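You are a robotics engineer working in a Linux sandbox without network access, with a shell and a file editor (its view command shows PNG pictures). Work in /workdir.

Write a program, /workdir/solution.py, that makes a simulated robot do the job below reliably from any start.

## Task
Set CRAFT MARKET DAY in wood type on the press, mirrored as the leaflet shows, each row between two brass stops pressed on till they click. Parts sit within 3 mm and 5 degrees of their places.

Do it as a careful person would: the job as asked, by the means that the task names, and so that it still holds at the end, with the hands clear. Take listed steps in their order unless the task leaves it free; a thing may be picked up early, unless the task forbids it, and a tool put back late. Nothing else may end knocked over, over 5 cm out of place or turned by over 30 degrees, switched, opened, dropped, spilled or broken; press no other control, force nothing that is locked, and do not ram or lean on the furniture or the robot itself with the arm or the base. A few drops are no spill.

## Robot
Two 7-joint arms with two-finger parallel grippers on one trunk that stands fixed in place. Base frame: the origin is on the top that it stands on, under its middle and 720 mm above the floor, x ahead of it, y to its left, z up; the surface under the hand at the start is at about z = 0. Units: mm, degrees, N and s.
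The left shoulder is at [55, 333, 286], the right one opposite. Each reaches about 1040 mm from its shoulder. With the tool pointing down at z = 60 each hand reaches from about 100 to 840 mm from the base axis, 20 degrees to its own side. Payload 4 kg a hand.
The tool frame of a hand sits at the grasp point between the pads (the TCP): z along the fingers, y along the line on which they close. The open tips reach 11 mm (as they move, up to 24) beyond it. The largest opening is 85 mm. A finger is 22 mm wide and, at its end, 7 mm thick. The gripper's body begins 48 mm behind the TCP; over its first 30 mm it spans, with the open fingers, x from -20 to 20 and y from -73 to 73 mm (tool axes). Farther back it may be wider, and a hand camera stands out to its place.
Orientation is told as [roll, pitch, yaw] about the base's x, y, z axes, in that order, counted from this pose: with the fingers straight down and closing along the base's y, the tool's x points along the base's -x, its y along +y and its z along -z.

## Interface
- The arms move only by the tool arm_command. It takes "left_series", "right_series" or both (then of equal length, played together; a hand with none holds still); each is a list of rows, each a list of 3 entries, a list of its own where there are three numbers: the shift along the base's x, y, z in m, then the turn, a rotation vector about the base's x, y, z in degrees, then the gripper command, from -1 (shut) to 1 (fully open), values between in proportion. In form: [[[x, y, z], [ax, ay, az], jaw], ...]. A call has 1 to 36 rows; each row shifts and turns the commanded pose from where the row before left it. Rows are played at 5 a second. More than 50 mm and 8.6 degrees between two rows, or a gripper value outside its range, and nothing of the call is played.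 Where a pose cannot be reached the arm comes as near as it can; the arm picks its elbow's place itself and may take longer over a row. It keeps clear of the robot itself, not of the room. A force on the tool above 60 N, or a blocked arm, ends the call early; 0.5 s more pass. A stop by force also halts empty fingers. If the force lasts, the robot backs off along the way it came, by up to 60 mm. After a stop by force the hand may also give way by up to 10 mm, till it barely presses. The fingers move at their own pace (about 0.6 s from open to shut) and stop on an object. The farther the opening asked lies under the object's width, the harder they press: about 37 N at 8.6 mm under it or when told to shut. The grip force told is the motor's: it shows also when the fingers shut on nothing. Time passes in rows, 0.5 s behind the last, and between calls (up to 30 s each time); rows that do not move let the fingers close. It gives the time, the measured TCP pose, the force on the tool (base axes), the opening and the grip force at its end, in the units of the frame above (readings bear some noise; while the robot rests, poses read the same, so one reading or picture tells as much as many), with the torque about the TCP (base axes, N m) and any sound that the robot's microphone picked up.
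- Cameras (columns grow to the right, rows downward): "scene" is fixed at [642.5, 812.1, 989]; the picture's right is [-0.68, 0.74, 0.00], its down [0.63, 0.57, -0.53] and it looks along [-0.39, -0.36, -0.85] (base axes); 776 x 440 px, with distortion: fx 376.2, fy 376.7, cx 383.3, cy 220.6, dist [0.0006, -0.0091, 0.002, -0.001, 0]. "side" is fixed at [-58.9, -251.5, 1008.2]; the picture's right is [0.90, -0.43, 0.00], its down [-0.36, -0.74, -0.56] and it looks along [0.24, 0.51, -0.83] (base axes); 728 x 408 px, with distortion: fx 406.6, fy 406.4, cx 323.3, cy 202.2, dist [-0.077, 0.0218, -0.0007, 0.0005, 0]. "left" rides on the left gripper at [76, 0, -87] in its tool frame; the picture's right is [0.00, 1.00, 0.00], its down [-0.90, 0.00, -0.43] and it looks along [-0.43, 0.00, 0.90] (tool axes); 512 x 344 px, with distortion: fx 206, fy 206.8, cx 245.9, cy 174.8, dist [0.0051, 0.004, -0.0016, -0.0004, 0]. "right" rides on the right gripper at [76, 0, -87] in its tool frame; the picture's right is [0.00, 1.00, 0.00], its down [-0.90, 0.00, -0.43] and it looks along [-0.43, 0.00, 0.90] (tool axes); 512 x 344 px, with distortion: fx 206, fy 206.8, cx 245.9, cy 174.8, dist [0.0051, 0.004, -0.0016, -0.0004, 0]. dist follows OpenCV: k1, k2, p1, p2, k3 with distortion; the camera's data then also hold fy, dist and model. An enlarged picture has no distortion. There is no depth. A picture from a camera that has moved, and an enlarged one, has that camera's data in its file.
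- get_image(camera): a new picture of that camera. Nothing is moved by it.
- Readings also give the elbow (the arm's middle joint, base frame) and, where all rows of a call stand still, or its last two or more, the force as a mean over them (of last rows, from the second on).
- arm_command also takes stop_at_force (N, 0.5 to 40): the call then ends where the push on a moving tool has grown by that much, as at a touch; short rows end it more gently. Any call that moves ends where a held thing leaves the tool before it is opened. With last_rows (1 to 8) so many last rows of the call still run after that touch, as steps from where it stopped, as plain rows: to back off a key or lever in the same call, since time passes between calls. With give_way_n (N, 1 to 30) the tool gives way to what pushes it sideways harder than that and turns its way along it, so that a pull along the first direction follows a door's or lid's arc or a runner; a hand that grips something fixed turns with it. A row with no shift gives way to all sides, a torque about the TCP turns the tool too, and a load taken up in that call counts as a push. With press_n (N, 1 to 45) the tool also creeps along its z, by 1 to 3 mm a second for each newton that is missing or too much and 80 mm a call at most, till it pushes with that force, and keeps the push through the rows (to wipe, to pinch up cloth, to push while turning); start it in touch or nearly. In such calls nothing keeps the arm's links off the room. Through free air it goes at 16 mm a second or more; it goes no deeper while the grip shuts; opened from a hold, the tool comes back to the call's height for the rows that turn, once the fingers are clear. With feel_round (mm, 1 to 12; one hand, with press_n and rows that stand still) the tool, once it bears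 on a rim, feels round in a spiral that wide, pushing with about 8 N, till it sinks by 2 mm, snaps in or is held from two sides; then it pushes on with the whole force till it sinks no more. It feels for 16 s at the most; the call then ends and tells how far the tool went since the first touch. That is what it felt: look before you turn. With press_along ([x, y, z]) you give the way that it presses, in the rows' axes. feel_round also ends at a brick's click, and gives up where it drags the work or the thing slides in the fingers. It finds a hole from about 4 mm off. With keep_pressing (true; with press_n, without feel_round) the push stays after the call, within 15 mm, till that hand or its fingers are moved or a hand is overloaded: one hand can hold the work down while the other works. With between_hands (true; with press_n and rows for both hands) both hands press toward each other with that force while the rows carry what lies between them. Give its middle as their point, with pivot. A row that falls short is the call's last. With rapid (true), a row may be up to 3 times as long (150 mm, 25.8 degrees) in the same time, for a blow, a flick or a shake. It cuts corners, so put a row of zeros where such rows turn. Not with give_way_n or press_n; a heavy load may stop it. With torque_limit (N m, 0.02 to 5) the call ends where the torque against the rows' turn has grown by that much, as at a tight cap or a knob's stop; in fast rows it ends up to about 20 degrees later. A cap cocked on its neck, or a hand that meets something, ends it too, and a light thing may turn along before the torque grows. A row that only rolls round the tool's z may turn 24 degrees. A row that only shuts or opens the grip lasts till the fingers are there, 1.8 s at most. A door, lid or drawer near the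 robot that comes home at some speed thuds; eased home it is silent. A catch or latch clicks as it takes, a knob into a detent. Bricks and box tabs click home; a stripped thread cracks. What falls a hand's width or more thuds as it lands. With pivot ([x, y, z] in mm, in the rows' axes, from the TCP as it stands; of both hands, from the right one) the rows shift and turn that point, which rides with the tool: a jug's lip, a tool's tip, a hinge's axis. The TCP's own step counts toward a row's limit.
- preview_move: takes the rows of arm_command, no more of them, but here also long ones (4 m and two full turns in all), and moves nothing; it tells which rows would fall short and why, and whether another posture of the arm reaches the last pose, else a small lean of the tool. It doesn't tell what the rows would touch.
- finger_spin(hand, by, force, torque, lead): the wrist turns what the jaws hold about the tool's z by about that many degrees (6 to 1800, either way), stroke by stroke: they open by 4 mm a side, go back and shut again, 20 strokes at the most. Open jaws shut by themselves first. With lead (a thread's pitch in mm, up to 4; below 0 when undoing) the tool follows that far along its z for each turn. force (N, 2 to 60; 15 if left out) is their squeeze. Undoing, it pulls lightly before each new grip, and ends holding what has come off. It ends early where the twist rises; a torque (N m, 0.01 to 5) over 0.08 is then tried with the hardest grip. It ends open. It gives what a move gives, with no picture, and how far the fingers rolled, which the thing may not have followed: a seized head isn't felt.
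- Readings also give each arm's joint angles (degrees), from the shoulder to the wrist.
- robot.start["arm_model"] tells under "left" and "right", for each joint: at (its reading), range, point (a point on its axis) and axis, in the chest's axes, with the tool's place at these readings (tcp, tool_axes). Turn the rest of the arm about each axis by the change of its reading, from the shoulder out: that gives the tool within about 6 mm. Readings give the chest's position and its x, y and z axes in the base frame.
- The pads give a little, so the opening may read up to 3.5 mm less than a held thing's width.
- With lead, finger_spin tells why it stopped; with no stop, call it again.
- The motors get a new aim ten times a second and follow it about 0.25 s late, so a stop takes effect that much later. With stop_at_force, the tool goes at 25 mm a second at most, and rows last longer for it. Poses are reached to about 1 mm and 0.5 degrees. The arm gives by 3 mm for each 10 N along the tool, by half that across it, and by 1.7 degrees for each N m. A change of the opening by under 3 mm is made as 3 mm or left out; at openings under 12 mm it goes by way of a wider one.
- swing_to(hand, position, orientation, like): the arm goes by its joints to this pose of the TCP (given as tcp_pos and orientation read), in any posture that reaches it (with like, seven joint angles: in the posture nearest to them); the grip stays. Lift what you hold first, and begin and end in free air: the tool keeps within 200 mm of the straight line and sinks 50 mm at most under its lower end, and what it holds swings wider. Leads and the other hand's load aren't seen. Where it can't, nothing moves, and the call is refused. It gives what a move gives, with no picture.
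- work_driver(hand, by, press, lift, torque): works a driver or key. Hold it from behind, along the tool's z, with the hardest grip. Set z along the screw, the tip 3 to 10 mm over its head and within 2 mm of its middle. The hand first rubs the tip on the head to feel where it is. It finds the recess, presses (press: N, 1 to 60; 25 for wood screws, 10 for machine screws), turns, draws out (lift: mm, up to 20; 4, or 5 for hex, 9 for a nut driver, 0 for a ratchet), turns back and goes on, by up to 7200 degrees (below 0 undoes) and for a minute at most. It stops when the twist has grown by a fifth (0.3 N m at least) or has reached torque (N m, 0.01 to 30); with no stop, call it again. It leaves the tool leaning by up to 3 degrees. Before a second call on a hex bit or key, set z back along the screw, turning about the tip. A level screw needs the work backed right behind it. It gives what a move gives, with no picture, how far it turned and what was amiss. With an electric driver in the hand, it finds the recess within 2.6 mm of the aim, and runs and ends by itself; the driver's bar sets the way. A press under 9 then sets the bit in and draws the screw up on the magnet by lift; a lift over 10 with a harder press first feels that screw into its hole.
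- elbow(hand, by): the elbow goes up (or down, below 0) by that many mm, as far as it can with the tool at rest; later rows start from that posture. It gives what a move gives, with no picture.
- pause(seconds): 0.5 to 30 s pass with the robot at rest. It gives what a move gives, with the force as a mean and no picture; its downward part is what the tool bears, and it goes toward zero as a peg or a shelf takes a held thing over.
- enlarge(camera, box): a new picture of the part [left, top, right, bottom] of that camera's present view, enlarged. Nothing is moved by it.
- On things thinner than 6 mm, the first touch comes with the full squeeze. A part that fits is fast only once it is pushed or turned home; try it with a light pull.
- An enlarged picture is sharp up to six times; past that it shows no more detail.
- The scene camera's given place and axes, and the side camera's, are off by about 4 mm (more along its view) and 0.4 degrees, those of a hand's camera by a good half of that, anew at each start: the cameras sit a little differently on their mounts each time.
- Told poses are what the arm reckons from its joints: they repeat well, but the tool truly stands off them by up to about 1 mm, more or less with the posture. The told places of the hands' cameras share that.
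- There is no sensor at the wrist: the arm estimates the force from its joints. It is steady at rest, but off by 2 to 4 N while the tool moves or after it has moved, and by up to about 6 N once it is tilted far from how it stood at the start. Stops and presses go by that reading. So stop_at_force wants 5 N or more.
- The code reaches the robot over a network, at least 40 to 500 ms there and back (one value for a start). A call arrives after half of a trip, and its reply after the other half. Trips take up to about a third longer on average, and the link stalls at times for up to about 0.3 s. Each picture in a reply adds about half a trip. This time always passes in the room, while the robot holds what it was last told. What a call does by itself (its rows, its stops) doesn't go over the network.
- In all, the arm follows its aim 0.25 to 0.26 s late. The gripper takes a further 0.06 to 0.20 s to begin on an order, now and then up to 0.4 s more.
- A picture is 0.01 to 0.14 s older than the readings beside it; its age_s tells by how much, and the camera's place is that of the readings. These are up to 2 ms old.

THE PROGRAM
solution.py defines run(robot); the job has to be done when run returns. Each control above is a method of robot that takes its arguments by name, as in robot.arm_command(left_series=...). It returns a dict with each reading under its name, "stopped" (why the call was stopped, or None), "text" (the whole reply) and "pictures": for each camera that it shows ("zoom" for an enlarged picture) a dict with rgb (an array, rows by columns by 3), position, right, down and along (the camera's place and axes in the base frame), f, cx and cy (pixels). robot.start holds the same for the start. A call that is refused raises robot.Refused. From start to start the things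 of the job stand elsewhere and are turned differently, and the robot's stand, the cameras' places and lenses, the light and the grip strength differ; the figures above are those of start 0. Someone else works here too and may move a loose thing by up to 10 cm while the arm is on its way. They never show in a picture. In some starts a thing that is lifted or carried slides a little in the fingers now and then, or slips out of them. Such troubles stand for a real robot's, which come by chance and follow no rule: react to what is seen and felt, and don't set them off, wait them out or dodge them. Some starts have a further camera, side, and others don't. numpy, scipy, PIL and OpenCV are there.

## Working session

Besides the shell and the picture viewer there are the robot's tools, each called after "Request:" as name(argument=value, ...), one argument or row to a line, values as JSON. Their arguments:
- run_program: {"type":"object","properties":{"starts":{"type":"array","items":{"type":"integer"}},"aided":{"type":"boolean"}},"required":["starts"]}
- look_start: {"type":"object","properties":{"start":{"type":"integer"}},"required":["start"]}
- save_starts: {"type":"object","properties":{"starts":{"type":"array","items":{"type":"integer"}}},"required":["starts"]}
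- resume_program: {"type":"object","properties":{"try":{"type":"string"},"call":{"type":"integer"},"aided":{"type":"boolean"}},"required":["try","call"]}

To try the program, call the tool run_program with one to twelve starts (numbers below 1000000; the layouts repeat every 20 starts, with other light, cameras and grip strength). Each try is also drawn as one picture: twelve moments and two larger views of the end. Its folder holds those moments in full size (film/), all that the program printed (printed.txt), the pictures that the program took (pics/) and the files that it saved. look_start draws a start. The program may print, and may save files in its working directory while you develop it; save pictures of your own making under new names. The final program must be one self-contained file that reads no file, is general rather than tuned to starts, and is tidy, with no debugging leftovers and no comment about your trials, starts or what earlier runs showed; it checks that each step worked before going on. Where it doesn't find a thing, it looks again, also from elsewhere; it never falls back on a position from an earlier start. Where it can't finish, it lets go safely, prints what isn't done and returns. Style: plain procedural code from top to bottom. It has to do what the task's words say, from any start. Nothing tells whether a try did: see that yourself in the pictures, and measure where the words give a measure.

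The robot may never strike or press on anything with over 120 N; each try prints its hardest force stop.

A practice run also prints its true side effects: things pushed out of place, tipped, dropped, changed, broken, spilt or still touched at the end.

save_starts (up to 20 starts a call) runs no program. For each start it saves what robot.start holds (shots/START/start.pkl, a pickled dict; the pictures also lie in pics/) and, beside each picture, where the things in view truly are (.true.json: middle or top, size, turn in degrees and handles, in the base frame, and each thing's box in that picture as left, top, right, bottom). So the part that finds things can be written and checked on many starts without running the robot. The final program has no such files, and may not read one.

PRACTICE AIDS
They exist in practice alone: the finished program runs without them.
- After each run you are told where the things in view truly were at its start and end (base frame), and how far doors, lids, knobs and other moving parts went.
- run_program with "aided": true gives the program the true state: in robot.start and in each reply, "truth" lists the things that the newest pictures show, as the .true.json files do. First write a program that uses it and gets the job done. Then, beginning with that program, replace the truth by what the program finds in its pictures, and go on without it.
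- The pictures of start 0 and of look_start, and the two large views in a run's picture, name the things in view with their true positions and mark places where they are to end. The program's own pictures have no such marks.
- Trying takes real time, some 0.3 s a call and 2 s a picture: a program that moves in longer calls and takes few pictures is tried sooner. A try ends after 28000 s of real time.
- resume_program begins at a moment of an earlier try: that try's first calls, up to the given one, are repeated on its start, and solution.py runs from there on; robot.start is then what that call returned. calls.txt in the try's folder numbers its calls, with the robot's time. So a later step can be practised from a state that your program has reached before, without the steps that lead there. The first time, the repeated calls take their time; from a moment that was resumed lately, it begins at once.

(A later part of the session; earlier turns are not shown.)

```bash
cd /workdir && cat src/s3_find.py src/s3b_any.py
```

```text
# ---------------------------------------------------------------- finding things

def plan_view(pic, pose, xs, ys):
    """The picture laid onto the plane of a pose, and where that plane is in sight."""
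    x, y = np.meshgrid(xs, ys)
    pixels = project(pic, apply(pose, np.stack([x, y, 0 * x], axis=-1)))
    return sample(pic.rgb, pixels), sample(pic.free, pixels, cv2.BORDER_CONSTANT) > 0


def greenness(rgb):
    """Near 1 on the bench's green top, near -1 on everything else."""
    return np.tanh(((rgb[..., 1] - np.maximum(rgb[..., 0], rgb[..., 2])) / (rgb[..., 1] + 10) - 0.06) * 25)


def tones(rgb):
    """Brightness and two colour differences, less their local mean."""
    red, green, blue = cv2.split(np.log(np.float32(rgb) + 12))
    return cv2.merge([0.12 * (red + green + blue), green - (red + blue) / 2, 0.7 * (blue - red)])


def press_sketch():
    sketch = np.full((440, 440, 3), (75, 105, 75), np.uint8)
    steel = (205, 200, 195)
    patches = [(-172, 172, -118, 200, (45, 60, 90)), (-150, 150, -113, 112, (90, 88, 88)),
               (-165, -151, -115, 140, steel), (151, 165, -115, 140, steel),
               (-40, 40, -111, -104, (190, 60, 60)), (-150, 150, 160, 200, (50, 48, 50))]
    for x0, x1, y0, y1, colour in patches + [(-148, 148, int(y) - 4, int(y) + 4, steel) for _, y in ROWS]:
        sketch[220 + y0:220 + y1, 220 + x0:220 + x1] = colour
    return sketch


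def find_press(pics):
    """The press's rough pose, and by what factor it matches better than the next best guess."""
    xs, ys = np.arange(-300, 1050, 2.5), np.arange(-950, 950, 2.5)
    size, plan = (len(xs) // 2, len(ys) // 2), 0
    for pic in pics:
        rgb, seen = plan_view(pic, shift(z=BAR_TOP), xs, ys)
        tone = cv2.resize(tones(rgb), size, interpolation=cv2.INTER_AREA)
        seen = cv2.resize(np.float32(seen), size)
        mean = cv2.GaussianBlur(tone * seen[..., None], (0, 0), 8) / (cv2.GaussianBlur(seen, (0, 0), 8)[..., None] + 1e-3)
        plan = plan + np.clip(tone - mean, -0.3, 0.3) * seen[..., None]
    sketch, matches = press_sketch(), []
    for yaw in range(0, 360, 3):
        turned = cv2.warpAffine(sketch, cv2.getRotationMatrix2D((220, 220), -yaw, 1), (440, 440), borderValue=(75, 105, 75))
        tone = cv2.resize(tones(turned), (88, 88), interpolation=cv2.INTER_AREA)
        tone -= cv2.GaussianBlur(tone, (0, 0), 8)
        _, score, _, (i, j) = cv2.minMaxLoc(cv2.matchTemplate(plan, tone, cv2.TM_CCORR))
        matches.append((score / (tone * tone).sum(), yaw, xs[2 * i] + 219, ys[2 * j] + 219))
    score, yaw, x, y = max(matches)
    rival = max(match[0] for match in matches if abs(wrap(match[1] - yaw)) > 20)
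    return shift(x, y) @ turn(z=yaw), score / max(rival, 1e-6)


def find_leaflet(pics, press):
    """The pose of the middle of the leaflet's foot, and how well the pictures agree with it."""
    greens = [np.float32(greenness(pic.rgb)) * pic.free for pic in pics]
    best = np.array([0.0, 210.0, 0.0])
    for spans, steps, edge in (((720, 132, 24), (16, 12, 4), 14), ((24, 15, 4), (4, 3, 1), 7)):
        foot = np.linspace(-210 + edge, 210 - edge, 11)
        board = np.vstack([corners(foot, (0,), (edge,)), corners(foot[[0, -1]], (0,), (50, 100)),
                           corners(foot[::5], (0,), (150, 280))])
        points = np.vstack([apply(turn(x=-LEAFLET_LEAN), board), corners(foot, (-edge,), (0,)),
                            corners((-210 - edge, 210 + edge), (-edge, 0, edge), (0,))])
        wanted = np.r_[-np.ones(len(board)), np.ones(len(points) - len(board))]
        tries = best + corners(*(np.arange(-span, span + 1, step) for span, step in zip(spans, steps)))
        cos, sin = np.cos(np.radians(tries[:, 2:])), np.sin(np.radians(tries[:, 2:]))
        x, y, z = points.T
        spots = apply(press, np.stack([tries[:, :1] + cos * x - sin * y, tries[:, 1:2] + sin * x + cos * y, z + 0 * cos], axis=-1))
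        votes = np.array([sample(green, project(pic, spots), cv2.BORDER_CONSTANT) for pic, green in zip(pics, greens)])
        # One sight of the bench behind a point outweighs sights of things that stand before it.
        green = np.where(votes > 0, 3 * votes, votes).sum(0) / (np.where(votes > 0, 3, 1) * abs(votes)).sum(0).clip(0.5)
        scores = green @ wanted / len(wanted)
        best = tries[scores.argmax()]
    return press @ shift(*best[:2]) @ turn(z=best[2]), scores.max()


PATCH = np.arange(-37, 38, 2.0)


@functools.lru_cache(maxsize=None)
def letter_patterns():
    """For each letter at each yaw: its label, its wood as a pattern, the pattern's extent, and its block."""
    def filled(outlines, yaw):
        canvas = np.zeros((8 * len(PATCH),) * 2, np.uint8)
        turned = [np.array(outline) @ turn(z=yaw)[:2, :2].T for outline in outlines]
        cv2.fillPoly(canvas, [np.int32(np.round(4 * (outline + 38) - 0.5)) for outline in turned], 255)
        return cv2.resize(canvas, (len(PATCH),) * 2, interpolation=cv2.INTER_AREA).ravel() / np.float32(255)

    labels, patterns, extents, blocks = list(itertools.product(GLYPHS, range(0, 360, 6))), [], [], []
    for kind, yaw in labels:
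        block, extent = (filled([np.array([(1, 1), (-1, 1), (-1, -1), (1, -1)]) * (WIDTH[kind] / 2 + rim, LENGTH / 2 + rim)], yaw)
                         for rim in (0, 2))
        wood = block - filled(GLYPHS[kind], yaw)
        pattern = extent * (wood - wood @ extent / extent.sum())
        patterns.append(pattern / math.sqrt(pattern @ wood))
        extents.append(extent)
        blocks.append(block / block.sum())
    return labels, np.array(patterns).T, np.array(extents).T, np.array(blocks).T


def match_letter(pic, spot, reach=18):
    """The letter that lies face up near a spot (a level pose on what bears it), or None."""
    labels, patterns, extents, blocks = letter_patterns()
    grid = np.arange(PATCH[0] - reach, PATCH[-1] + reach + 1, 2.0)
    fine = np.repeat(grid, 2) + np.tile((-0.5, 0.5), len(grid))
    rgb, seen = plan_view(pic, spot @ shift(z=TYPE_HEIGHT - 1), fine, fine)
    rgb = cv2.resize(rgb * seen[..., None], (len(grid),) * 2, interpolation=cv2.INTER_AREA)
    # In strong light the wood turns white, so a very bright pixel counts as warm too.
    warmth = np.clip((rgb[..., 0] - np.minimum(rgb[..., 1], 230)) / 8, 0, 1)
    yellow, warm = (np.lib.stride_tricks.sliding_window_view(image, (len(PATCH),) * 2).reshape(-1, len(PATCH) ** 2)
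                    for image in (-rgb @ CONTRASTS[NOT_YELLOW], warmth))
    variation = yellow ** 2 @ extents - (yellow @ extents) ** 2 / extents.sum(0)
    scores = (yellow @ patterns) / np.sqrt(np.maximum(variation, 0) + 2000) + warm @ blocks - 1
    found = []
    for column in np.argsort(-scores.max(0))[:12]:
        (kind, yaw), index = labels[column], scores[:, column].argmax()
        if scores[index, column] > 0.3 and all(kind != other.kind or abs(wrap(yaw - other.yaw)) > 30 for other in found):
            row, col = divmod(index, reach + 1)
            pose = spot @ shift(2 * col - reach, 2 * row - reach) @ turn(z=yaw)
            pose, share = fit([pic], pose, part_edges(kind), (3, 3, 1, 0.3, 0.3, 4), [(0, 3, 1), (1, 3, 1), (5, 4, 2)])
            found.append(Record(kind=kind, yaw=yaw, pose=pose, share=share, score=scores[index, column] + share))
    best = max(found, key=lambda part: part.score, default=None)
    return best if best and best.share > 0.7 and best.score > 1.2 else None


def right_way_round(pics, pose):
    """A stop's pose, turned end for end if the pictures show its hole at the other end."""
    middle, votes = pose @ middle_of(STOP), 0.0
    for pic in pics:
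        eye = apply(inv(middle), pic.pose[:3, 3])
        facing = eye[2] / norm(eye)
        pixels = project(pic, apply(pose, [ring(radius, STOP_HEIGHT * (facing > 0), 24) for radius in np.arange(2, 8.1, 0.5)]))
        if abs(facing) > 0.35 and sample(pic.free, pixels, cv2.BORDER_CONSTANT).mean() > 0.9:
            colour = sample(pic.rgb, pixels)
            change = norm(colour[2:] - colour[:-2], axis=2) / (norm(colour[2:] + colour[:-2], axis=2) / 2 + 40)
            rim = np.percentile(change[:6].max(0), 35) - np.percentile(change[7:].max(0), 35)
            votes += facing * np.clip(rim - 0.08, -0.06, 0.12)
    return middle @ turn(y=180) @ inv(middle_of(STOP)) if votes > 0 else pose


def match_stop(pic, spot, reach=8):
    """The stop that stands on one of its ends near a spot, or None."""
    pose, share = fit([pic], spot, part_edges(STOP), (4, 4, 1, 0.3, 0.3, 0.01), [(0, reach, 1), (1, reach, 1)])
    rim = project(pic, apply(pose, silhouette(pic, pose, body_of(STOP), BRASS)[:, :3]))[None]
    beyond = rim + 0.45 * (rim - rim.mean(1))
    bench = np.mean((greenness(sample(pic.rgb, beyond)) > 0) | (sample(pic.free, beyond) == 0))
    if share > 0.58 and share + 0.4 * bench > 0.92:
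        return Record(kind=STOP, pose=right_way_round([pic], pose), share=share)
    return None


def share_in_sight(pic, part):
    outline = silhouette(pic, part.pose, body_of(part.kind), WARM)
    points = np.linspace(outline[:, :3], outline[:, 3:6], 4, endpoint=False)
    return sample(pic.free, project(pic, apply(part.pose, points)), cv2.BORDER_CONSTANT).mean()


def lumps(pic, bench, known):
    """Spots where something lies on the bench beside the known blocks, each with its half width, the widest first."""
    xs, ys = np.arange(-700, 701, 2.0), np.arange(-350, 461, 2.0)
    rgb, seen = plan_view(cover(pic, known, 1), bench @ shift(z=15), xs, ys)
    something = cv2.morphologyEx(np.uint8(seen & (greenness(rgb) < 0)), cv2.MORPH_CLOSE, np.ones((2, 2)))
    depth = 2 * cv2.GaussianBlur(cv2.distanceTransform(something, cv2.DIST_L2, 5), (0, 0), 1.5)
    rows, cols = np.nonzero((depth == cv2.dilate(depth, np.ones((13, 13)))) & (depth > 4) & (depth < 36))
    cells = sorted(zip(rows, cols), key=lambda cell: -depth[cell])
    return [(bench @ shift(xs[col], ys[row]), depth[row, col]) for row, col in cells]


def find_parts(pic, bench, known):
    """The parts that lie face up on the bench beside the known blocks."""
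    parts, tried = [], []
    # Parts that touch make one lump; the second round finds what is left of it.
    for _ in range(2):
        for spot, size in lumps(pic, bench, known + [apply(part.pose, hull_of(part.kind)) for part in parts]):
            round_it = sample(pic.rgb, project(pic, apply(spot, ring(55, 10)))[None])
            if np.mean(greenness(round_it) > 0) < 0.2 or any(apart(spot, other) < 4 for other in tried):
                continue
            if any(distance(part_solid(part), spot[:3, 3]) < 6 for part in parts):
                continue
            tried.append(spot)
            part = match_stop(pic, spot) if size < 13 else None
            part = part or (match_letter(pic, spot) if size > 8 else None)
            if part and share_in_sight(pic, part) > 0.8 and all(apart(part.pose, other.pose) > 18 for other in parts):
                parts.append(part)
    return parts


# ---------------------------------------------------------------- finding a part that lies anyhow

@functools.lru_cache(maxsize=None)
def skin_of(kind):
    """Points all over a part, their normals times their area, and their tone: 1 if light, -1 if dark."""
    if kind == STOP:
        wall = np.vstack([ring(10, z, 18) for z in (1.75, 5.25, 8.75, 12.25)])
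        disc = np.vstack([ring(radius, 0, count) for radius, count in ((1.7, 4), (5, 12), (8.3, 20))])
        points = np.vstack([wall, disc, disc + (0, 0, STOP_HEIGHT)])
        normals = np.vstack([1.22 * wall * (1, 1, 0), 0 * disc + (0, 0, -8.7), 0 * disc + (0, 0, 8.7)])
        return points, normals, np.where(norm(points, axis=1) < 3, -1.0, 1.0)
    size = np.array([WIDTH[kind], LENGTH, TYPE_HEIGHT - 1])
    counts = np.round(size / 3.7).astype(int)
    points, normals = [], []
    for axis, side in itertools.product(range(3), (-1, 1)):
        grid = [(np.arange(n) + 0.5) / n - 0.5 if k != axis else (side / 2,) for k, n in enumerate(counts)]
        points.append(apply(middle_of(kind), corners(*grid) * size))
        normals.append(np.tile(side * np.eye(3)[axis] * size.prod() / size[axis] / len(points[-1]), (len(points[-1]), 1)))
    points, normals = np.vstack(points), np.vstack(normals)
    inked = [normal[2] > 0 and sum(cv2.pointPolygonTest(np.float32(outline), (x, y), False) > 0 for outline in GLYPHS[kind]) == 1
             for (x, y, _), normal in zip(points, normals)]
    return points, normals, np.where(inked, -1.0, 1.0)


def colour_votes(pic, known):
    """For each pixel: whether it shows some part beside the known blocks, and whether that is light or dark."""
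    red, green, blue = cv2.split(cv2.GaussianBlur(pic.rgb, (0, 0), 1.2))
    light = (red + green + blue) / 3 + 15
    redness, yellowness = (red - green) / light, ((red + green) / 2 - blue) / light
    warm = np.tanh(20 * np.minimum(redness + yellowness - 0.18, 0.65 - redness)) * pic.free
    tone = np.tanh(12 * (yellowness - redness - 0.06)) * np.maximum(warm, 0)
    overexposed = (np.minimum(red, green) > 228) & (pic.free > 0)
    warm[overexposed] = tone[overexposed] = np.where(np.minimum(red, green) > blue + 14, 1, 0.25)[overexposed]
    return cv2.merge([np.where(cover(pic, known, 1).free, warm, np.minimum(warm, 0)), tone])


def likeness(views, kind, poses):
    """For each pose: the area over which the pictures (each with its votes) look like the part, less where they don't."""
    points, normals, tones_wanted = skin_of(kind)
    total = 0
    for pic, votes in views:
        local = inv(pic.pose) @ poses
        axes = local[:, :3, :3].transpose(0, 2, 1)
        places = points @ axes + local[:, None, :3, 3]
        depth = np.maximum(places[..., 2], 1)
        area = np.maximum(-(places * (normals @ axes)).sum(-1), 0) / depth ** 3 * np.median(local[:, 2, 3]) ** 2
        found = sample(votes, places[..., :2] / depth[..., None] * pic.focal + pic.centre, cv2.BORDER_CONSTANT)
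        total = total + (area * (found[..., 0] + 0.6 * tones_wanted * found[..., 1])).sum(1)
    sunk = np.maximum(-(points @ poses[:, 2, :3].T + poses[:, 2, 3]).min(0), 0)
    return total / len(views) - 30 * sunk


def likeliest(views, kind, poses, spread):
    """Improves guesses of a part's pose by trial, dropping the poorer ones; gives the best and its likeness."""
    chance, middle = np.random.default_rng(0), middle_of(kind)
    for scale in 0.78 ** np.arange(9):
        count = max(700 // len(poses), 10)
        changes = chance.normal(size=(len(poses), count, 6)) * spread * scale
        changes[:, 0] = 0
        moves = np.tile(np.eye(4), (len(poses), count, 1, 1))
        moves[..., :3, :3] = Rotation.from_rotvec(changes[..., 3:].reshape(-1, 3), degrees=True).as_matrix().reshape(-1, count, 3, 3)
        moves[..., :3, 3] = changes[..., :3]
        tries = (poses @ middle)[:, None] @ moves @ inv(middle)
        scores = likeness(views, kind, tries.reshape(-1, 4, 4)).reshape(-1, count)
        order = np.argsort(-scores.max(1))[:max(len(poses) * 3 // 5, 2)]
        poses = tries[order, scores.argmax(1)[order]]
    return poses[0], scores.max()


def odd_spots(pic, known):
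    """Places where something the size and colour of a part lies beside the known blocks, the likeliest first."""
    xs, ys = np.arange(-450, 1000, 2.0), np.arange(-1000, 1000, 2.0)
    x, y = np.meshgrid(xs, ys)
    places = np.stack([x, y, 0 * x + 22], axis=-1)
    warm, tone = cv2.split(sample(colour_votes(pic, known), project(pic, places), cv2.BORDER_CONSTANT))
    light, dark = (np.float32((warm > 0.3) & (side * tone > 0)) for side in (1, -1))
    score = cv2.GaussianBlur(light, (0, 0), 3.5) - cv2.GaussianBlur(2.5 * dark + light, (0, 0), 20)
    peaks = (score == cv2.dilate(score, np.ones((35, 35)))) & (score > 0.25) & (norm(places - pic.pose[:3, 3], axis=-1) < 450)
    return list(places[peaks][np.argsort(-score[peaks])])


def match_anyhow(pics, known, kinds, spot):
    """The part of one of these kinds that lies near a spot on any of its sides, or None."""
    views = [(pic, colour_votes(pic, known)) for pic in pics]
    places = corners(spot[0] + np.arange(-40, 41, 3), spot[1] + np.arange(-40, 41, 3), np.arange(8, 60, 3))
    found = []
    for kind in set(kinds):
        score = 0
        for pic, votes in views:
            size = (6 if kind == STOP else 13) * pic.focal[0] / norm(spot - pic.pose[:3, 3])
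            score = score + sample(cv2.GaussianBlur(votes[..., 0], (0, 0), size), project(pic, places)[None])[0]
        sides = [turn(), turn(y=90), turn(y=180)] + ([] if kind == STOP else [turn(y=-90), turn(x=90), turn(x=-90)])
        for side in sides:
            guesses = [shift(*places[score.argmax()]) @ turn(z=yaw) @ side @ inv(middle_of(kind)) for yaw in range(0, 360, 15)]
            pose, score_there = likeliest(views, kind, np.array(guesses), (3, 3, 3, 7, 7, 7))
            found.append((score_there, kind, pose))
    parts = []
    for score, kind, pose in sorted(found, key=lambda guess: -guess[0])[:4]:
        for _ in range(2):
            pose, share = fit(pics, pose, part_edges(kind, flattest=0.6), (3, 3, 3, 5, 5, 5))
        parts.append(Record(kind=kind, pose=pose, share=share, range=np.inf, score=share + score / max(100, *(guess[0] for guess in found))))
    best = max(parts, key=lambda part: part.score)
    if best.kind == STOP:
        best.pose = right_way_round(pics, best.pose)
    return best if best.share > 0.55 and lowest(best.kind, best.pose) > -5 else None
```

```bash
cd /workdir && cat src/s4_plan.py src/s5_move.py
```

```text
# ---------------------------------------------------------------- keeping clear

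ROOMY = 10.0


def solid(pose, xs, ys, zs, radius=0.0):
    """A box whose upright edges are padded by a radius."""
    spans = np.array([xs, ys, zs], float)
    return Record(into=inv(pose @ shift(*spans.mean(1))), half=(spans[:, 1] - spans[:, 0]) / 2, radius=radius)


def rod(a, b, radius, beyond=0.0):
    along = np.subtract(b, a)
    axis = np.cross((0, 0, 1), along)
    angle = math.degrees(math.atan2(norm(axis), along[2]))
    pose = shift(*a) @ turn(*(axis * angle / (norm(axis) + 1e-9)))
    return solid(pose, (0, 0), (0, 0), (-beyond, norm(along) + beyond), radius)


def part_solid(part):
    if part.kind == STOP:
        return solid(part.pose, (0, 0), (0, 0), (0, STOP_HEIGHT), 10)
    half = WIDTH[part.kind] / 2
    return solid(part.pose, (-half, half), (-LENGTH / 2, LENGTH / 2), (0, TYPE_HEIGHT))


def walls(job):
    return [solid(job.press, (-2000, 2000), (480, 900), (0, 2000)),
            solid(job.press, (-2000, -950), (-2000, 500), (0, 2000))]


def fixtures(job):
    """The bench, the press, the leaflet, the wall with its shelf, and the robot's fixed parts."""
    press, base = job.press, np.eye(4)
    things = [solid(base, (-3000, 3000), (-3000, 3000), (-500, 0)),
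              solid(press, (-172, 172), (-118, 215), (0, BED)),
              rod(*apply(press, [(-150, 172, 66), (150, 172, 66)]), 24),
              solid(press, (-167, 167), (163, 181), (0, 144)),
              solid(press, (-800, 800), (305, 500), (772, 1100)),
              solid(press, (380, 1000), (300, 500), (0, 75)),
              solid(base, (0, 0), (0, 0), (0, 47), 53),
              solid(base, (0, 0), (0, 0), (0, 100), 38),
              solid(base, (-83, 70), (-21, 21), (92, 109), 6),
              solid(base, (-83, -83), (0, 0), (92, 120), 35),
              rod((0, 0, 107), (-225, 0, 900), 27)] + walls(job)
    for side in (-1, 1):
        things.append(solid(press @ shift(160 * side), (-11, 11), (-118, 215), (0, 31)))
        things.append(solid(press @ shift(159 * side), (-11, 11), (140, 205), (0, 99)))
        things.append(solid(press @ shift(540 * side), (-15, 15), (420, 500), (650, 780)))
        things += [solid(press @ shift(181 * side, y), (-12, 12), (-13, 13), (0, 14)) for y in (-98, 170)]
    things += [solid(press, (-148, 148), (y - 4, y + 4), (0, BAR_TOP)) for _, y in ROWS]
    things += [solid(press, (x, x), (y, y), (0, PIN_TOP), 3) for x, y in PINS]
    for x, y, _ in job.shoulder.values():
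        things += [solid(base, (x, x), (y, y), (0, 345), 56), solid(base, (x - 66, x), (y - 32, y + 32), (0, 150))]
    if job.leaflet is None:
        return things + [solid(press, (-800, -100), (100, 500), (0, 275))]
    return things + [solid(job.leaflet @ turn(x=-LEAFLET_LEAN), (-225, 225), (-8, 20), (-10, 310)),
                     solid(job.leaflet, (-225, 225), (65, 200), (0, 150))]


def arm_solids(job, hand, tool):
    arm = posture(job, hand, tool[None])
    joints = [job.shoulder[hand], arm.elbow[0], arm.wrist[0], tool[:3, 3]]
    return [rod(a, b, radius, 45) for a, b, radius in zip(joints, joints[1:], (70, 70, 95))]


def obstacles(job, hand, without=None, parked=False):
    """All that this hand has to keep clear of; the other arm is where it stands now, or parked."""
    other = other_hand(hand)
    tool = job.home[other] if parked else tool_now(job, other)
    parts = [part for part in job.loose + job.placed if part is not without]
    return fixtures(job) + arm_solids(job, other, tool) + [part_solid(part) for part in parts]


def distance(thing, points):
    x, y, z = np.moveaxis(abs(apply(thing.into, points)) - thing.half, -1, 0)
    flat = np.hypot(np.maximum(x, 0), np.maximum(y, 0)) + np.minimum(np.maximum(x, y), 0) - thing.radius
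    return np.hypot(np.maximum(flat, 0), np.maximum(z, 0)) + np.minimum(np.maximum(flat, z), 0)


def posture(job, hand, tools):
    """How the arm stands for each tool pose with its elbow up, and how far that is from its limits."""
    shoulder = job.shoulder[hand]
    wrist = tools[:, :3, 3] - HAND_LENGTH * tools[:, :3, 2]
    x, y, z = (wrist - shoulder).T
    span, bearing = np.sqrt(x * x + y * y + z * z), np.arctan2(y, x)
    rise = np.arctan2(z, np.hypot(x, y)) + np.arccos(
        np.clip((UPPER_ARM ** 2 + span ** 2 - FOREARM ** 2) / (2 * UPPER_ARM * span), -1, 1))
    elbow = shoulder + UPPER_ARM * np.c_[np.cos(rise) * np.cos(bearing), np.cos(rise) * np.sin(bearing), np.sin(rise)]
    forearm = (wrist - elbow) / norm(wrist - elbow, axis=1, keepdims=True)
    across = np.c_[np.sin(bearing), -np.cos(bearing), 0 * bearing]
    m = np.stack([np.cross(across, forearm), across, forearm], axis=1) @ tools[:, :3, :3]
    twist = np.degrees(np.arctan2(m[:, 1, 0] - m[:, 0, 1], m[:, 0, 0] + m[:, 1, 1]))
    bend = np.degrees(np.arccos(np.clip(m[:, 2, 2], -1, 1)))
    roll = np.degrees(np.arctan2(-m[:, 1, 2], -m[:, 0, 2]))
    # A hand that comes into line with the forearm lets the wrist flip over.
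    droop = np.degrees(np.arctan2(-m[:, 0, 2], m[:, 2, 2]))
    stretch = np.min([span - SHORTEST, LONGEST - span, 4 * (114 - bend), 4 * (droop - 11),
                      4 * (86 - np.degrees(rise)), 4 * (168 - abs(np.degrees(bearing)))], axis=0)
    return Record(wrist=wrist, elbow=elbow, bearing=np.degrees(bearing), twist=twist, stretch=stretch,
                  winding=np.minimum(178 - abs(twist), 205 - abs(twist - roll)))


def clearance(job, hand, tools, shape, things):
    """For each tool pose the least gap between the hand or its arm and the things, up to ROOMY."""
    gap = np.full(len(tools), ROOMY)
    for group in shape:
        middle = (group[:, :3].min(0) + group[:, :3].max(0)) / 2
        size = (norm(group[:, :3] - middle, axis=1) + group[:, 3]).max()
        middles = tools[:, :3, :3] @ middle + tools[:, :3, 3]
        for thing in things:
            near = np.flatnonzero((distance(thing, middles) - size < gap) & (gap > -6))
            if len(near):
                points = group[:, :3] @ tools[near, :3, :3].transpose(0, 2, 1) + tools[near, None, :3, 3]
                gap[near] = np.minimum(gap[near], (distance(thing, points) - group[:, 3]).min(1))
    arm = posture(job, hand, tools)
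    links = np.concatenate([np.linspace(arm.wrist, arm.elbow, 6), np.linspace(arm.elbow, job.shoulder[hand], 7)[1:4]])
    for thing in things:
        if thing.half[2] > 60:
            gap = np.minimum(gap, distance(thing, links).min(0) - 52)
    return gap


def strain(job, hand, tools, shape, things, heights=(0,)):
    """How awkward each tool pose is, also when raised by these heights; infinite where it won't do."""
    cost = np.zeros(len(tools))
    for height in heights:
        arm = posture(job, hand, shift(z=height) @ tools)
        here = 2 * np.maximum(1 - arm.stretch / 45, 0) ** 2 + 2 * np.maximum(1 - arm.winding / 45, 0) ** 2
        cost = np.maximum(cost, np.where((arm.stretch > 4) & (arm.winding > 2), here, np.inf))
    gap = np.full(len(tools), ROOMY)
    for height in heights:
        left = np.flatnonzero(np.isfinite(cost) & (gap > 1))
        gap[left] = np.minimum(gap[left], clearance(job, hand, shift(z=height) @ tools[left], shape, things))
    return np.where(gap > 1, cost + 4 * np.maximum(1 - gap / 5, 0) ** 2, np.inf)


# ---------------------------------------------------------------- ways for a hand

EFFORT = np.array([1, 1, 1.5, 1.5, 1.5, 1.5])


def tools_from(coords):
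    """Tool poses from rows of x, y, z, yaw, tilt and roll."""
    coords = np.reshape(coords, (-1, 6))
    tools = np.tile(np.eye(4), (len(coords), 1, 1))
    tools[:, :3, :3] = Rotation.from_euler("ZYX", coords[:, 3:], degrees=True).as_matrix()
    tools[:, :3, 3] = coords[:, :3]
    return tools @ DOWN


def coords_of(tool):
    return np.r_[tool[:3, 3], Rotation.from_matrix((tool @ DOWN)[:3, :3]).as_euler("ZYX", degrees=True)]


def headings(tools):
    return np.degrees(np.arctan2(-tools[..., 0, 1], tools[..., 1, 1]))


def coords_along(waypoints, length, angle):
    """Coordinates along a way, in steps of at most this length and angle."""
    coords = [waypoints[:1]]
    for a, b in zip(waypoints, waypoints[1:]):
        turning = math.hypot(abs(b[3] - a[3]) + abs(b[5] - a[5]), b[4] - a[4])
        count = math.ceil(max(norm(b[:3] - a[:3]) / length, turning / angle, 1e-6))
        coords.append(np.linspace(a, b, count + 1)[1:])
    return np.vstack(coords)


def steps_along(waypoints, length, angle):
    return tools_from(coords_along(waypoints, length, angle))


def detours(a, b, climb):
    """The straight way between two rows of coordinates and ways over random waypoints, the shortest first."""
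    chance, ways = np.random.default_rng(1), [np.array([a, b])]
    for count in (1, 2) * 240:
        vias = a + (b - a) * np.sort(chance.uniform(0, 1, (count, 3)), axis=0)[:, [0, 0, 0, 1, 2, 2]]
        vias[:, 4:] *= np.clip(chance.uniform(-0.3, 1.7), 0, 1)
        vias += chance.uniform(0.1, 1) * chance.normal(size=(count, 6)) * (150, 150, 0, 35, 15 * (climb > 50), 0)
        vias[:, 2] += climb * chance.uniform(0, 1) ** 2
        ways.append(np.vstack([a, vias, b]))
    return sorted(ways, key=lambda way: norm(np.diff(way, axis=0) * EFFORT, axis=1).sum())


def lattice(job, hand, top, shape, things):
    """The coordinates of upright tool poses all round the arm's base that are free and no higher than top."""
    radii, heights = (230, 245, 260, 295, 340, 400, 470, 540), [z for z in (95, 120, 160, 220, 290) if z <= top]
    bearing, radius, z, twist = np.array(list(itertools.product(range(-160, 161, 10), radii, heights, range(-165, 166, 22)))).T
    x, y = job.shoulder[hand][:2, None] + radius * np.array([np.cos(np.radians(bearing)), np.sin(np.radians(bearing))])
    nodes = np.c_[x, y, z, bearing + 180 - twist, 0 * z, 0 * z]
    nodes = nodes[posture(job, hand, tools_from(nodes)).stretch > 14]
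    return nodes[clearance(job, hand, tools_from(nodes), shape, things) >= ROOMY]


def lattice_ways(nodes, is_clear):
    """Yields clear ways from the first node to the second over the others."""
    tree = cKDTree(nodes * EFFORT)
    links = tree.sparse_distance_matrix(tree, 95, output_type="coo_matrix").tolil()
    for end in (0, 1):
        lengths, near = tree.query(tree.data[end], min(150, len(nodes)))
        links[end, near] = links[near, end] = lengths ** 2 / 60
    links, passable = links.tocsr(), functools.cache(lambda i, j: is_clear(nodes[[i, j]]))
    for _ in range(120):
        lengths, onward = dijkstra(links, indices=1, return_predecessors=True)
        if np.isinf(lengths[0]):
            return
        path = [0]
        while path[-1] != 1:
            path.append(onward[path[-1]])
        blocked = [link for link in zip(path, path[1:]) if not passable(*link)]
        for i, j in blocked or zip(path, path[1:]):
            links[j, i] = np.inf
        if not blocked:
            kept = [0]
            while kept[-1] != 1:
                kept.append(next(j for j in path[::-1] if passable(kept[-1], j)))
            yield nodes[kept]


def routes(job, hand, start, goal, shape, things, climb, twist_now):
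    """Yields clear ways from one tool pose to another as waypoints, the simple ones first."""
    ends = np.array([start, goal])
    a, b, arm = coords_of(start), coords_of(goal), posture(job, hand, ends)
    twist = twist_now + wrap(arm.twist[0] - twist_now)
    # Yaws are counted so that they tell how far the wrist is wound.
    for coords, yaw in zip((a, b), arm.bearing + 180 - (twist, arm.twist[1])):
        coords[3] = yaw + wrap(coords[3] - yaw)
    end_gaps = clearance(job, hand, ends, shape, things) - 0.5

    def is_clear(way):
        coords = coords_along(way, 14, 4)
        tools = tools_from(coords)
        along = posture(job, hand, tools)
        twists = along.bearing + 180 - coords[:, 3]
        twists += wrap(along.twist - twists)
        if along.stretch.min() < min(arm.stretch.min() - 1, 12) or abs(twists).max() > max(178, abs(twist) + 2):
            return False
        if along.winding.min() < min(arm.winding.min() - 8, 0) and abs(twist) < 170:
            return False
        needed = np.minimum(np.min(end_gaps + norm((coords[:, None] - (a, b)) * EFFORT, axis=2) / 12, axis=1), 8)
        return all((clearance(job, hand, tools[part], shape, things) >= needed[part]).all()
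                   for part in (slice(len(tools) // 2 % 5, None, 5), slice(None)))

    yield from itertools.islice(filter(is_clear, detours(a, b, climb)), 0, 24, 6)
    nodes = lattice(job, hand, max(a[2], b[2], 90) + 35 + climb, shape, things)
    yield from itertools.islice(lattice_ways(np.vstack([a, b, nodes]), is_clear), 3)


def home_of(job, hand):
    """A place where the arm waits, high up and away from the press."""
    x, y, _ = job.shoulder[hand]
    bearings = np.arange(-140, 141, 10)
    tools = tools_from([(x + radius * math.cos(math.radians(b)), y + radius * math.sin(math.radians(b)), z, b + 180, 0, 0)
                        for radius, z in ((330, 170), (360, 230), (430, 310)) for b in bearings])
    wide = [group + (0, 0, 0, 25) for group in hand_shape(85)]
    cost = strain(job, hand, tools, wide, fixtures(job))
    outward = np.sign(y) * (tools[:, 1, 3] - y)
    from_press = norm(tools[:, :2, 3] - job.press[:2, 3], axis=1)
    return tools[np.argmin(100 * cost - np.minimum(outward, 160) - np.minimum(from_press, 380) - 0.3 * tools[:, 0, 3])]


def sight_gap(job, target, eyes):
    """How narrowly the lines of sight from these eyes to a place miss the tall fixtures."""
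    rays = np.linspace(target, eyes, 24)
    gaps = np.min([distance(thing, rays) for thing in fixtures(job)[1:]], axis=0)
    return np.where(rays[..., 2] > 65, gaps, np.inf).min(0)


def viewpoints(job, hand, target, distance_off, best_slant):
    """Tool poses from which the hand's camera sees the target ahead of the fingers, and their strain."""
    tools = tools_from([(0, 0, 0, yaw, tilt, 0) for yaw in range(0, 360, 15) for tilt in (0, 10, 20, 30, 40, 50)])
    sight = CAMERA @ turn(x=10) @ shift(z=distance_off)
    tools[:, :3, 3] = target - (tools @ sight)[:, :3, 3]
    slant = np.degrees(np.arccos(np.clip(-(tools @ sight)[:, 2, 2], -1, 1)))
    wide = [group + (0, 0, 0, 15) for group in hand_shape(85)]
    things = obstacles(job, hand, parked=True)
    hidden = np.clip(1 - sight_gap(job, target, (tools @ CAMERA)[:, :3, 3]) / 30, 0, 2)
    poorness = ((slant - best_slant) / 30) ** 2 + 2 * hidden
    return tools, strain(job, hand, tools, wide, things) + poorness


def other_hand(hand):
    return HANDS[1 - HANDS.index(hand)]


def tool_now(job, hand):
    turned = np.eye(4)
    turned[:3, :3] = Rotation.from_euler("xyz", job.now[hand + "_orientation"], degrees=True).as_matrix()
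    return shift(*job.now[hand + "_tcp_pos"]) @ turned @ DOWN


# ---------------------------------------------------------------- moving and looking

def rows_through(job, hand, tools):
    jaw = float(np.clip(job.opening[hand] / 42.5 - 1, -1, 1))
    return [[((b[:3, 3] - a[:3, 3]) / 1000).tolist(), six_of(b @ inv(a))[3:].tolist(), jaw]
            for a, b in zip(tools, tools[1:])]


def can_follow(job, hand, waypoints):
    """Asks the robot whether its arm gets through these waypoints."""
    reply = job.robot.preview_move(**{hand + "_series": rows_through(job, hand, steps_along(waypoints, 400, 60))})
    return "fall short" not in reply["text"]


def play(job, hand, rows, **options):
    """Plays rows till they end or something stops them; tells whether they ran to their end."""
    for first in range(0, len(rows), 36):
        job.now = job.robot.arm_command(**{hand + "_series": rows[first:first + 36]}, **options)
        job.clicks += "snap" in job.now["text"]
        if job.now["stopped"]:
            return False
    return True


def straight_to(job, hand, goal):
    a, b = coords_of(tool_now(job, hand)), coords_of(goal)
    b[3] = a[3] + wrap(b[3] - a[3])
    return np.array([a, b])


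def move(job, hand, goal, step=30.0, **options):
    """A straight move to a tool pose nearby."""
    return play(job, hand, rows_through(job, hand, steps_along(straight_to(job, hand, goal), step, 8)), **options)


def set_opening(job, hand, opening):
    job.opening[hand] = opening
    play(job, hand, rows_through(job, hand, [np.eye(4)] * 2))


def opening_now(job, hand):
    return float(job.now[hand + "_gripper_width"])


def twist_now(job, hand):
    angles = job.now[hand + "_joint angles"]
    return (angles[4] + angles[6]) * job.twist_sign[hand]


def is_flipped(job, hand):
    """Whether the upper arm or the wrist has turned over, which leaves them too little room to move."""
    angles = job.now[hand + "_joint angles"]
    return max(abs(angles[2]), abs(angles[4])) > 115


def raise_elbow(job, hand, allowed):
    """The elbow wanders off during long moves, while the ways are planned with it upright."""
    upright = posture(job, hand, tool_now(job, hand)[None])
    if norm(upright.elbow[0] - job.now[hand + "_elbow"]) > allowed and upright.winding[0] > 25:
        sunk = upright.elbow[0, 2] - job.now[hand + "_elbow"][2]
        job.now = job.robot.elbow(hand=hand, by=float(np.clip(sunk + 30, 30, 400)))


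def follow(job, hand, way):
    """Goes along a way, in short stages where the elbow has little room; False if it does not arrive."""
    tools = steps_along(way, 25 if job.held else 45, 8)
    room = min(distance(thing, posture(job, hand, tools).elbow).min() for thing in walls(job)) - 55
    stage = 4 if room < 150 or is_flipped(job, hand) else 8 if room < 250 else 18
    for first in range(0, len(tools) - 1, stage):
        if not play(job, hand, rows_through(job, hand, tools[first:first + stage + 1])):
            return False
        if norm(six_of(inv(tools[:first + stage + 1][-1]) @ tool_now(job, hand))) > 8:
            return False
        raise_elbow(job, hand, min(room / 3, 110))
    return True


def travel(job, hand, goal, shape=None, things=None, climb=250.0):
    """Takes the hand to a tool pose by a clear way; False if there is none."""
    shape = shape or hand_shape(round(max(opening_now(job, hand), job.opening[hand])))
    things = things or obstacles(job, hand)
    for way in routes(job, hand, tool_now(job, hand), goal, shape, things, climb, twist_now(job, hand)):
        if can_follow(job, hand, way):
            return follow(job, hand, way)
    return False


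def look(job, hand, target=None, zoom=1.0):
    """A picture from a hand's camera, enlarged round the target, with the fingers marked as in the way."""
    lens = job.lens[hand]
    size = np.array(lens.rgb.shape[1::-1], float)
    lens.pose = tool_now(job, hand) @ CAMERA
    middle = size / 2 if target is None else project(lens, target)
    middle = np.clip(middle, size / zoom / 2, size - size / zoom / 2)
    box = np.round(np.r_[middle - size / zoom / 2, middle + size / zoom / 2]).astype(int)
    shot = job.robot.enlarge(camera=hand, box=box.tolist())["pictures"]["zoom"]
    pic = picture_from(shot, job.mount[hand], job.balance[hand])
    pic.tool = pic.told @ inv(CAMERA)
    # Moves are commanded in the arm's own reckoning, which differs a little from the camera's.
    pic.to_arm = tool_now(job, hand) @ inv(pic.tool)
    return cover(pic, [apply(pic.tool, block) for block in gripper_blocks(opening_now(job, hand))])
```

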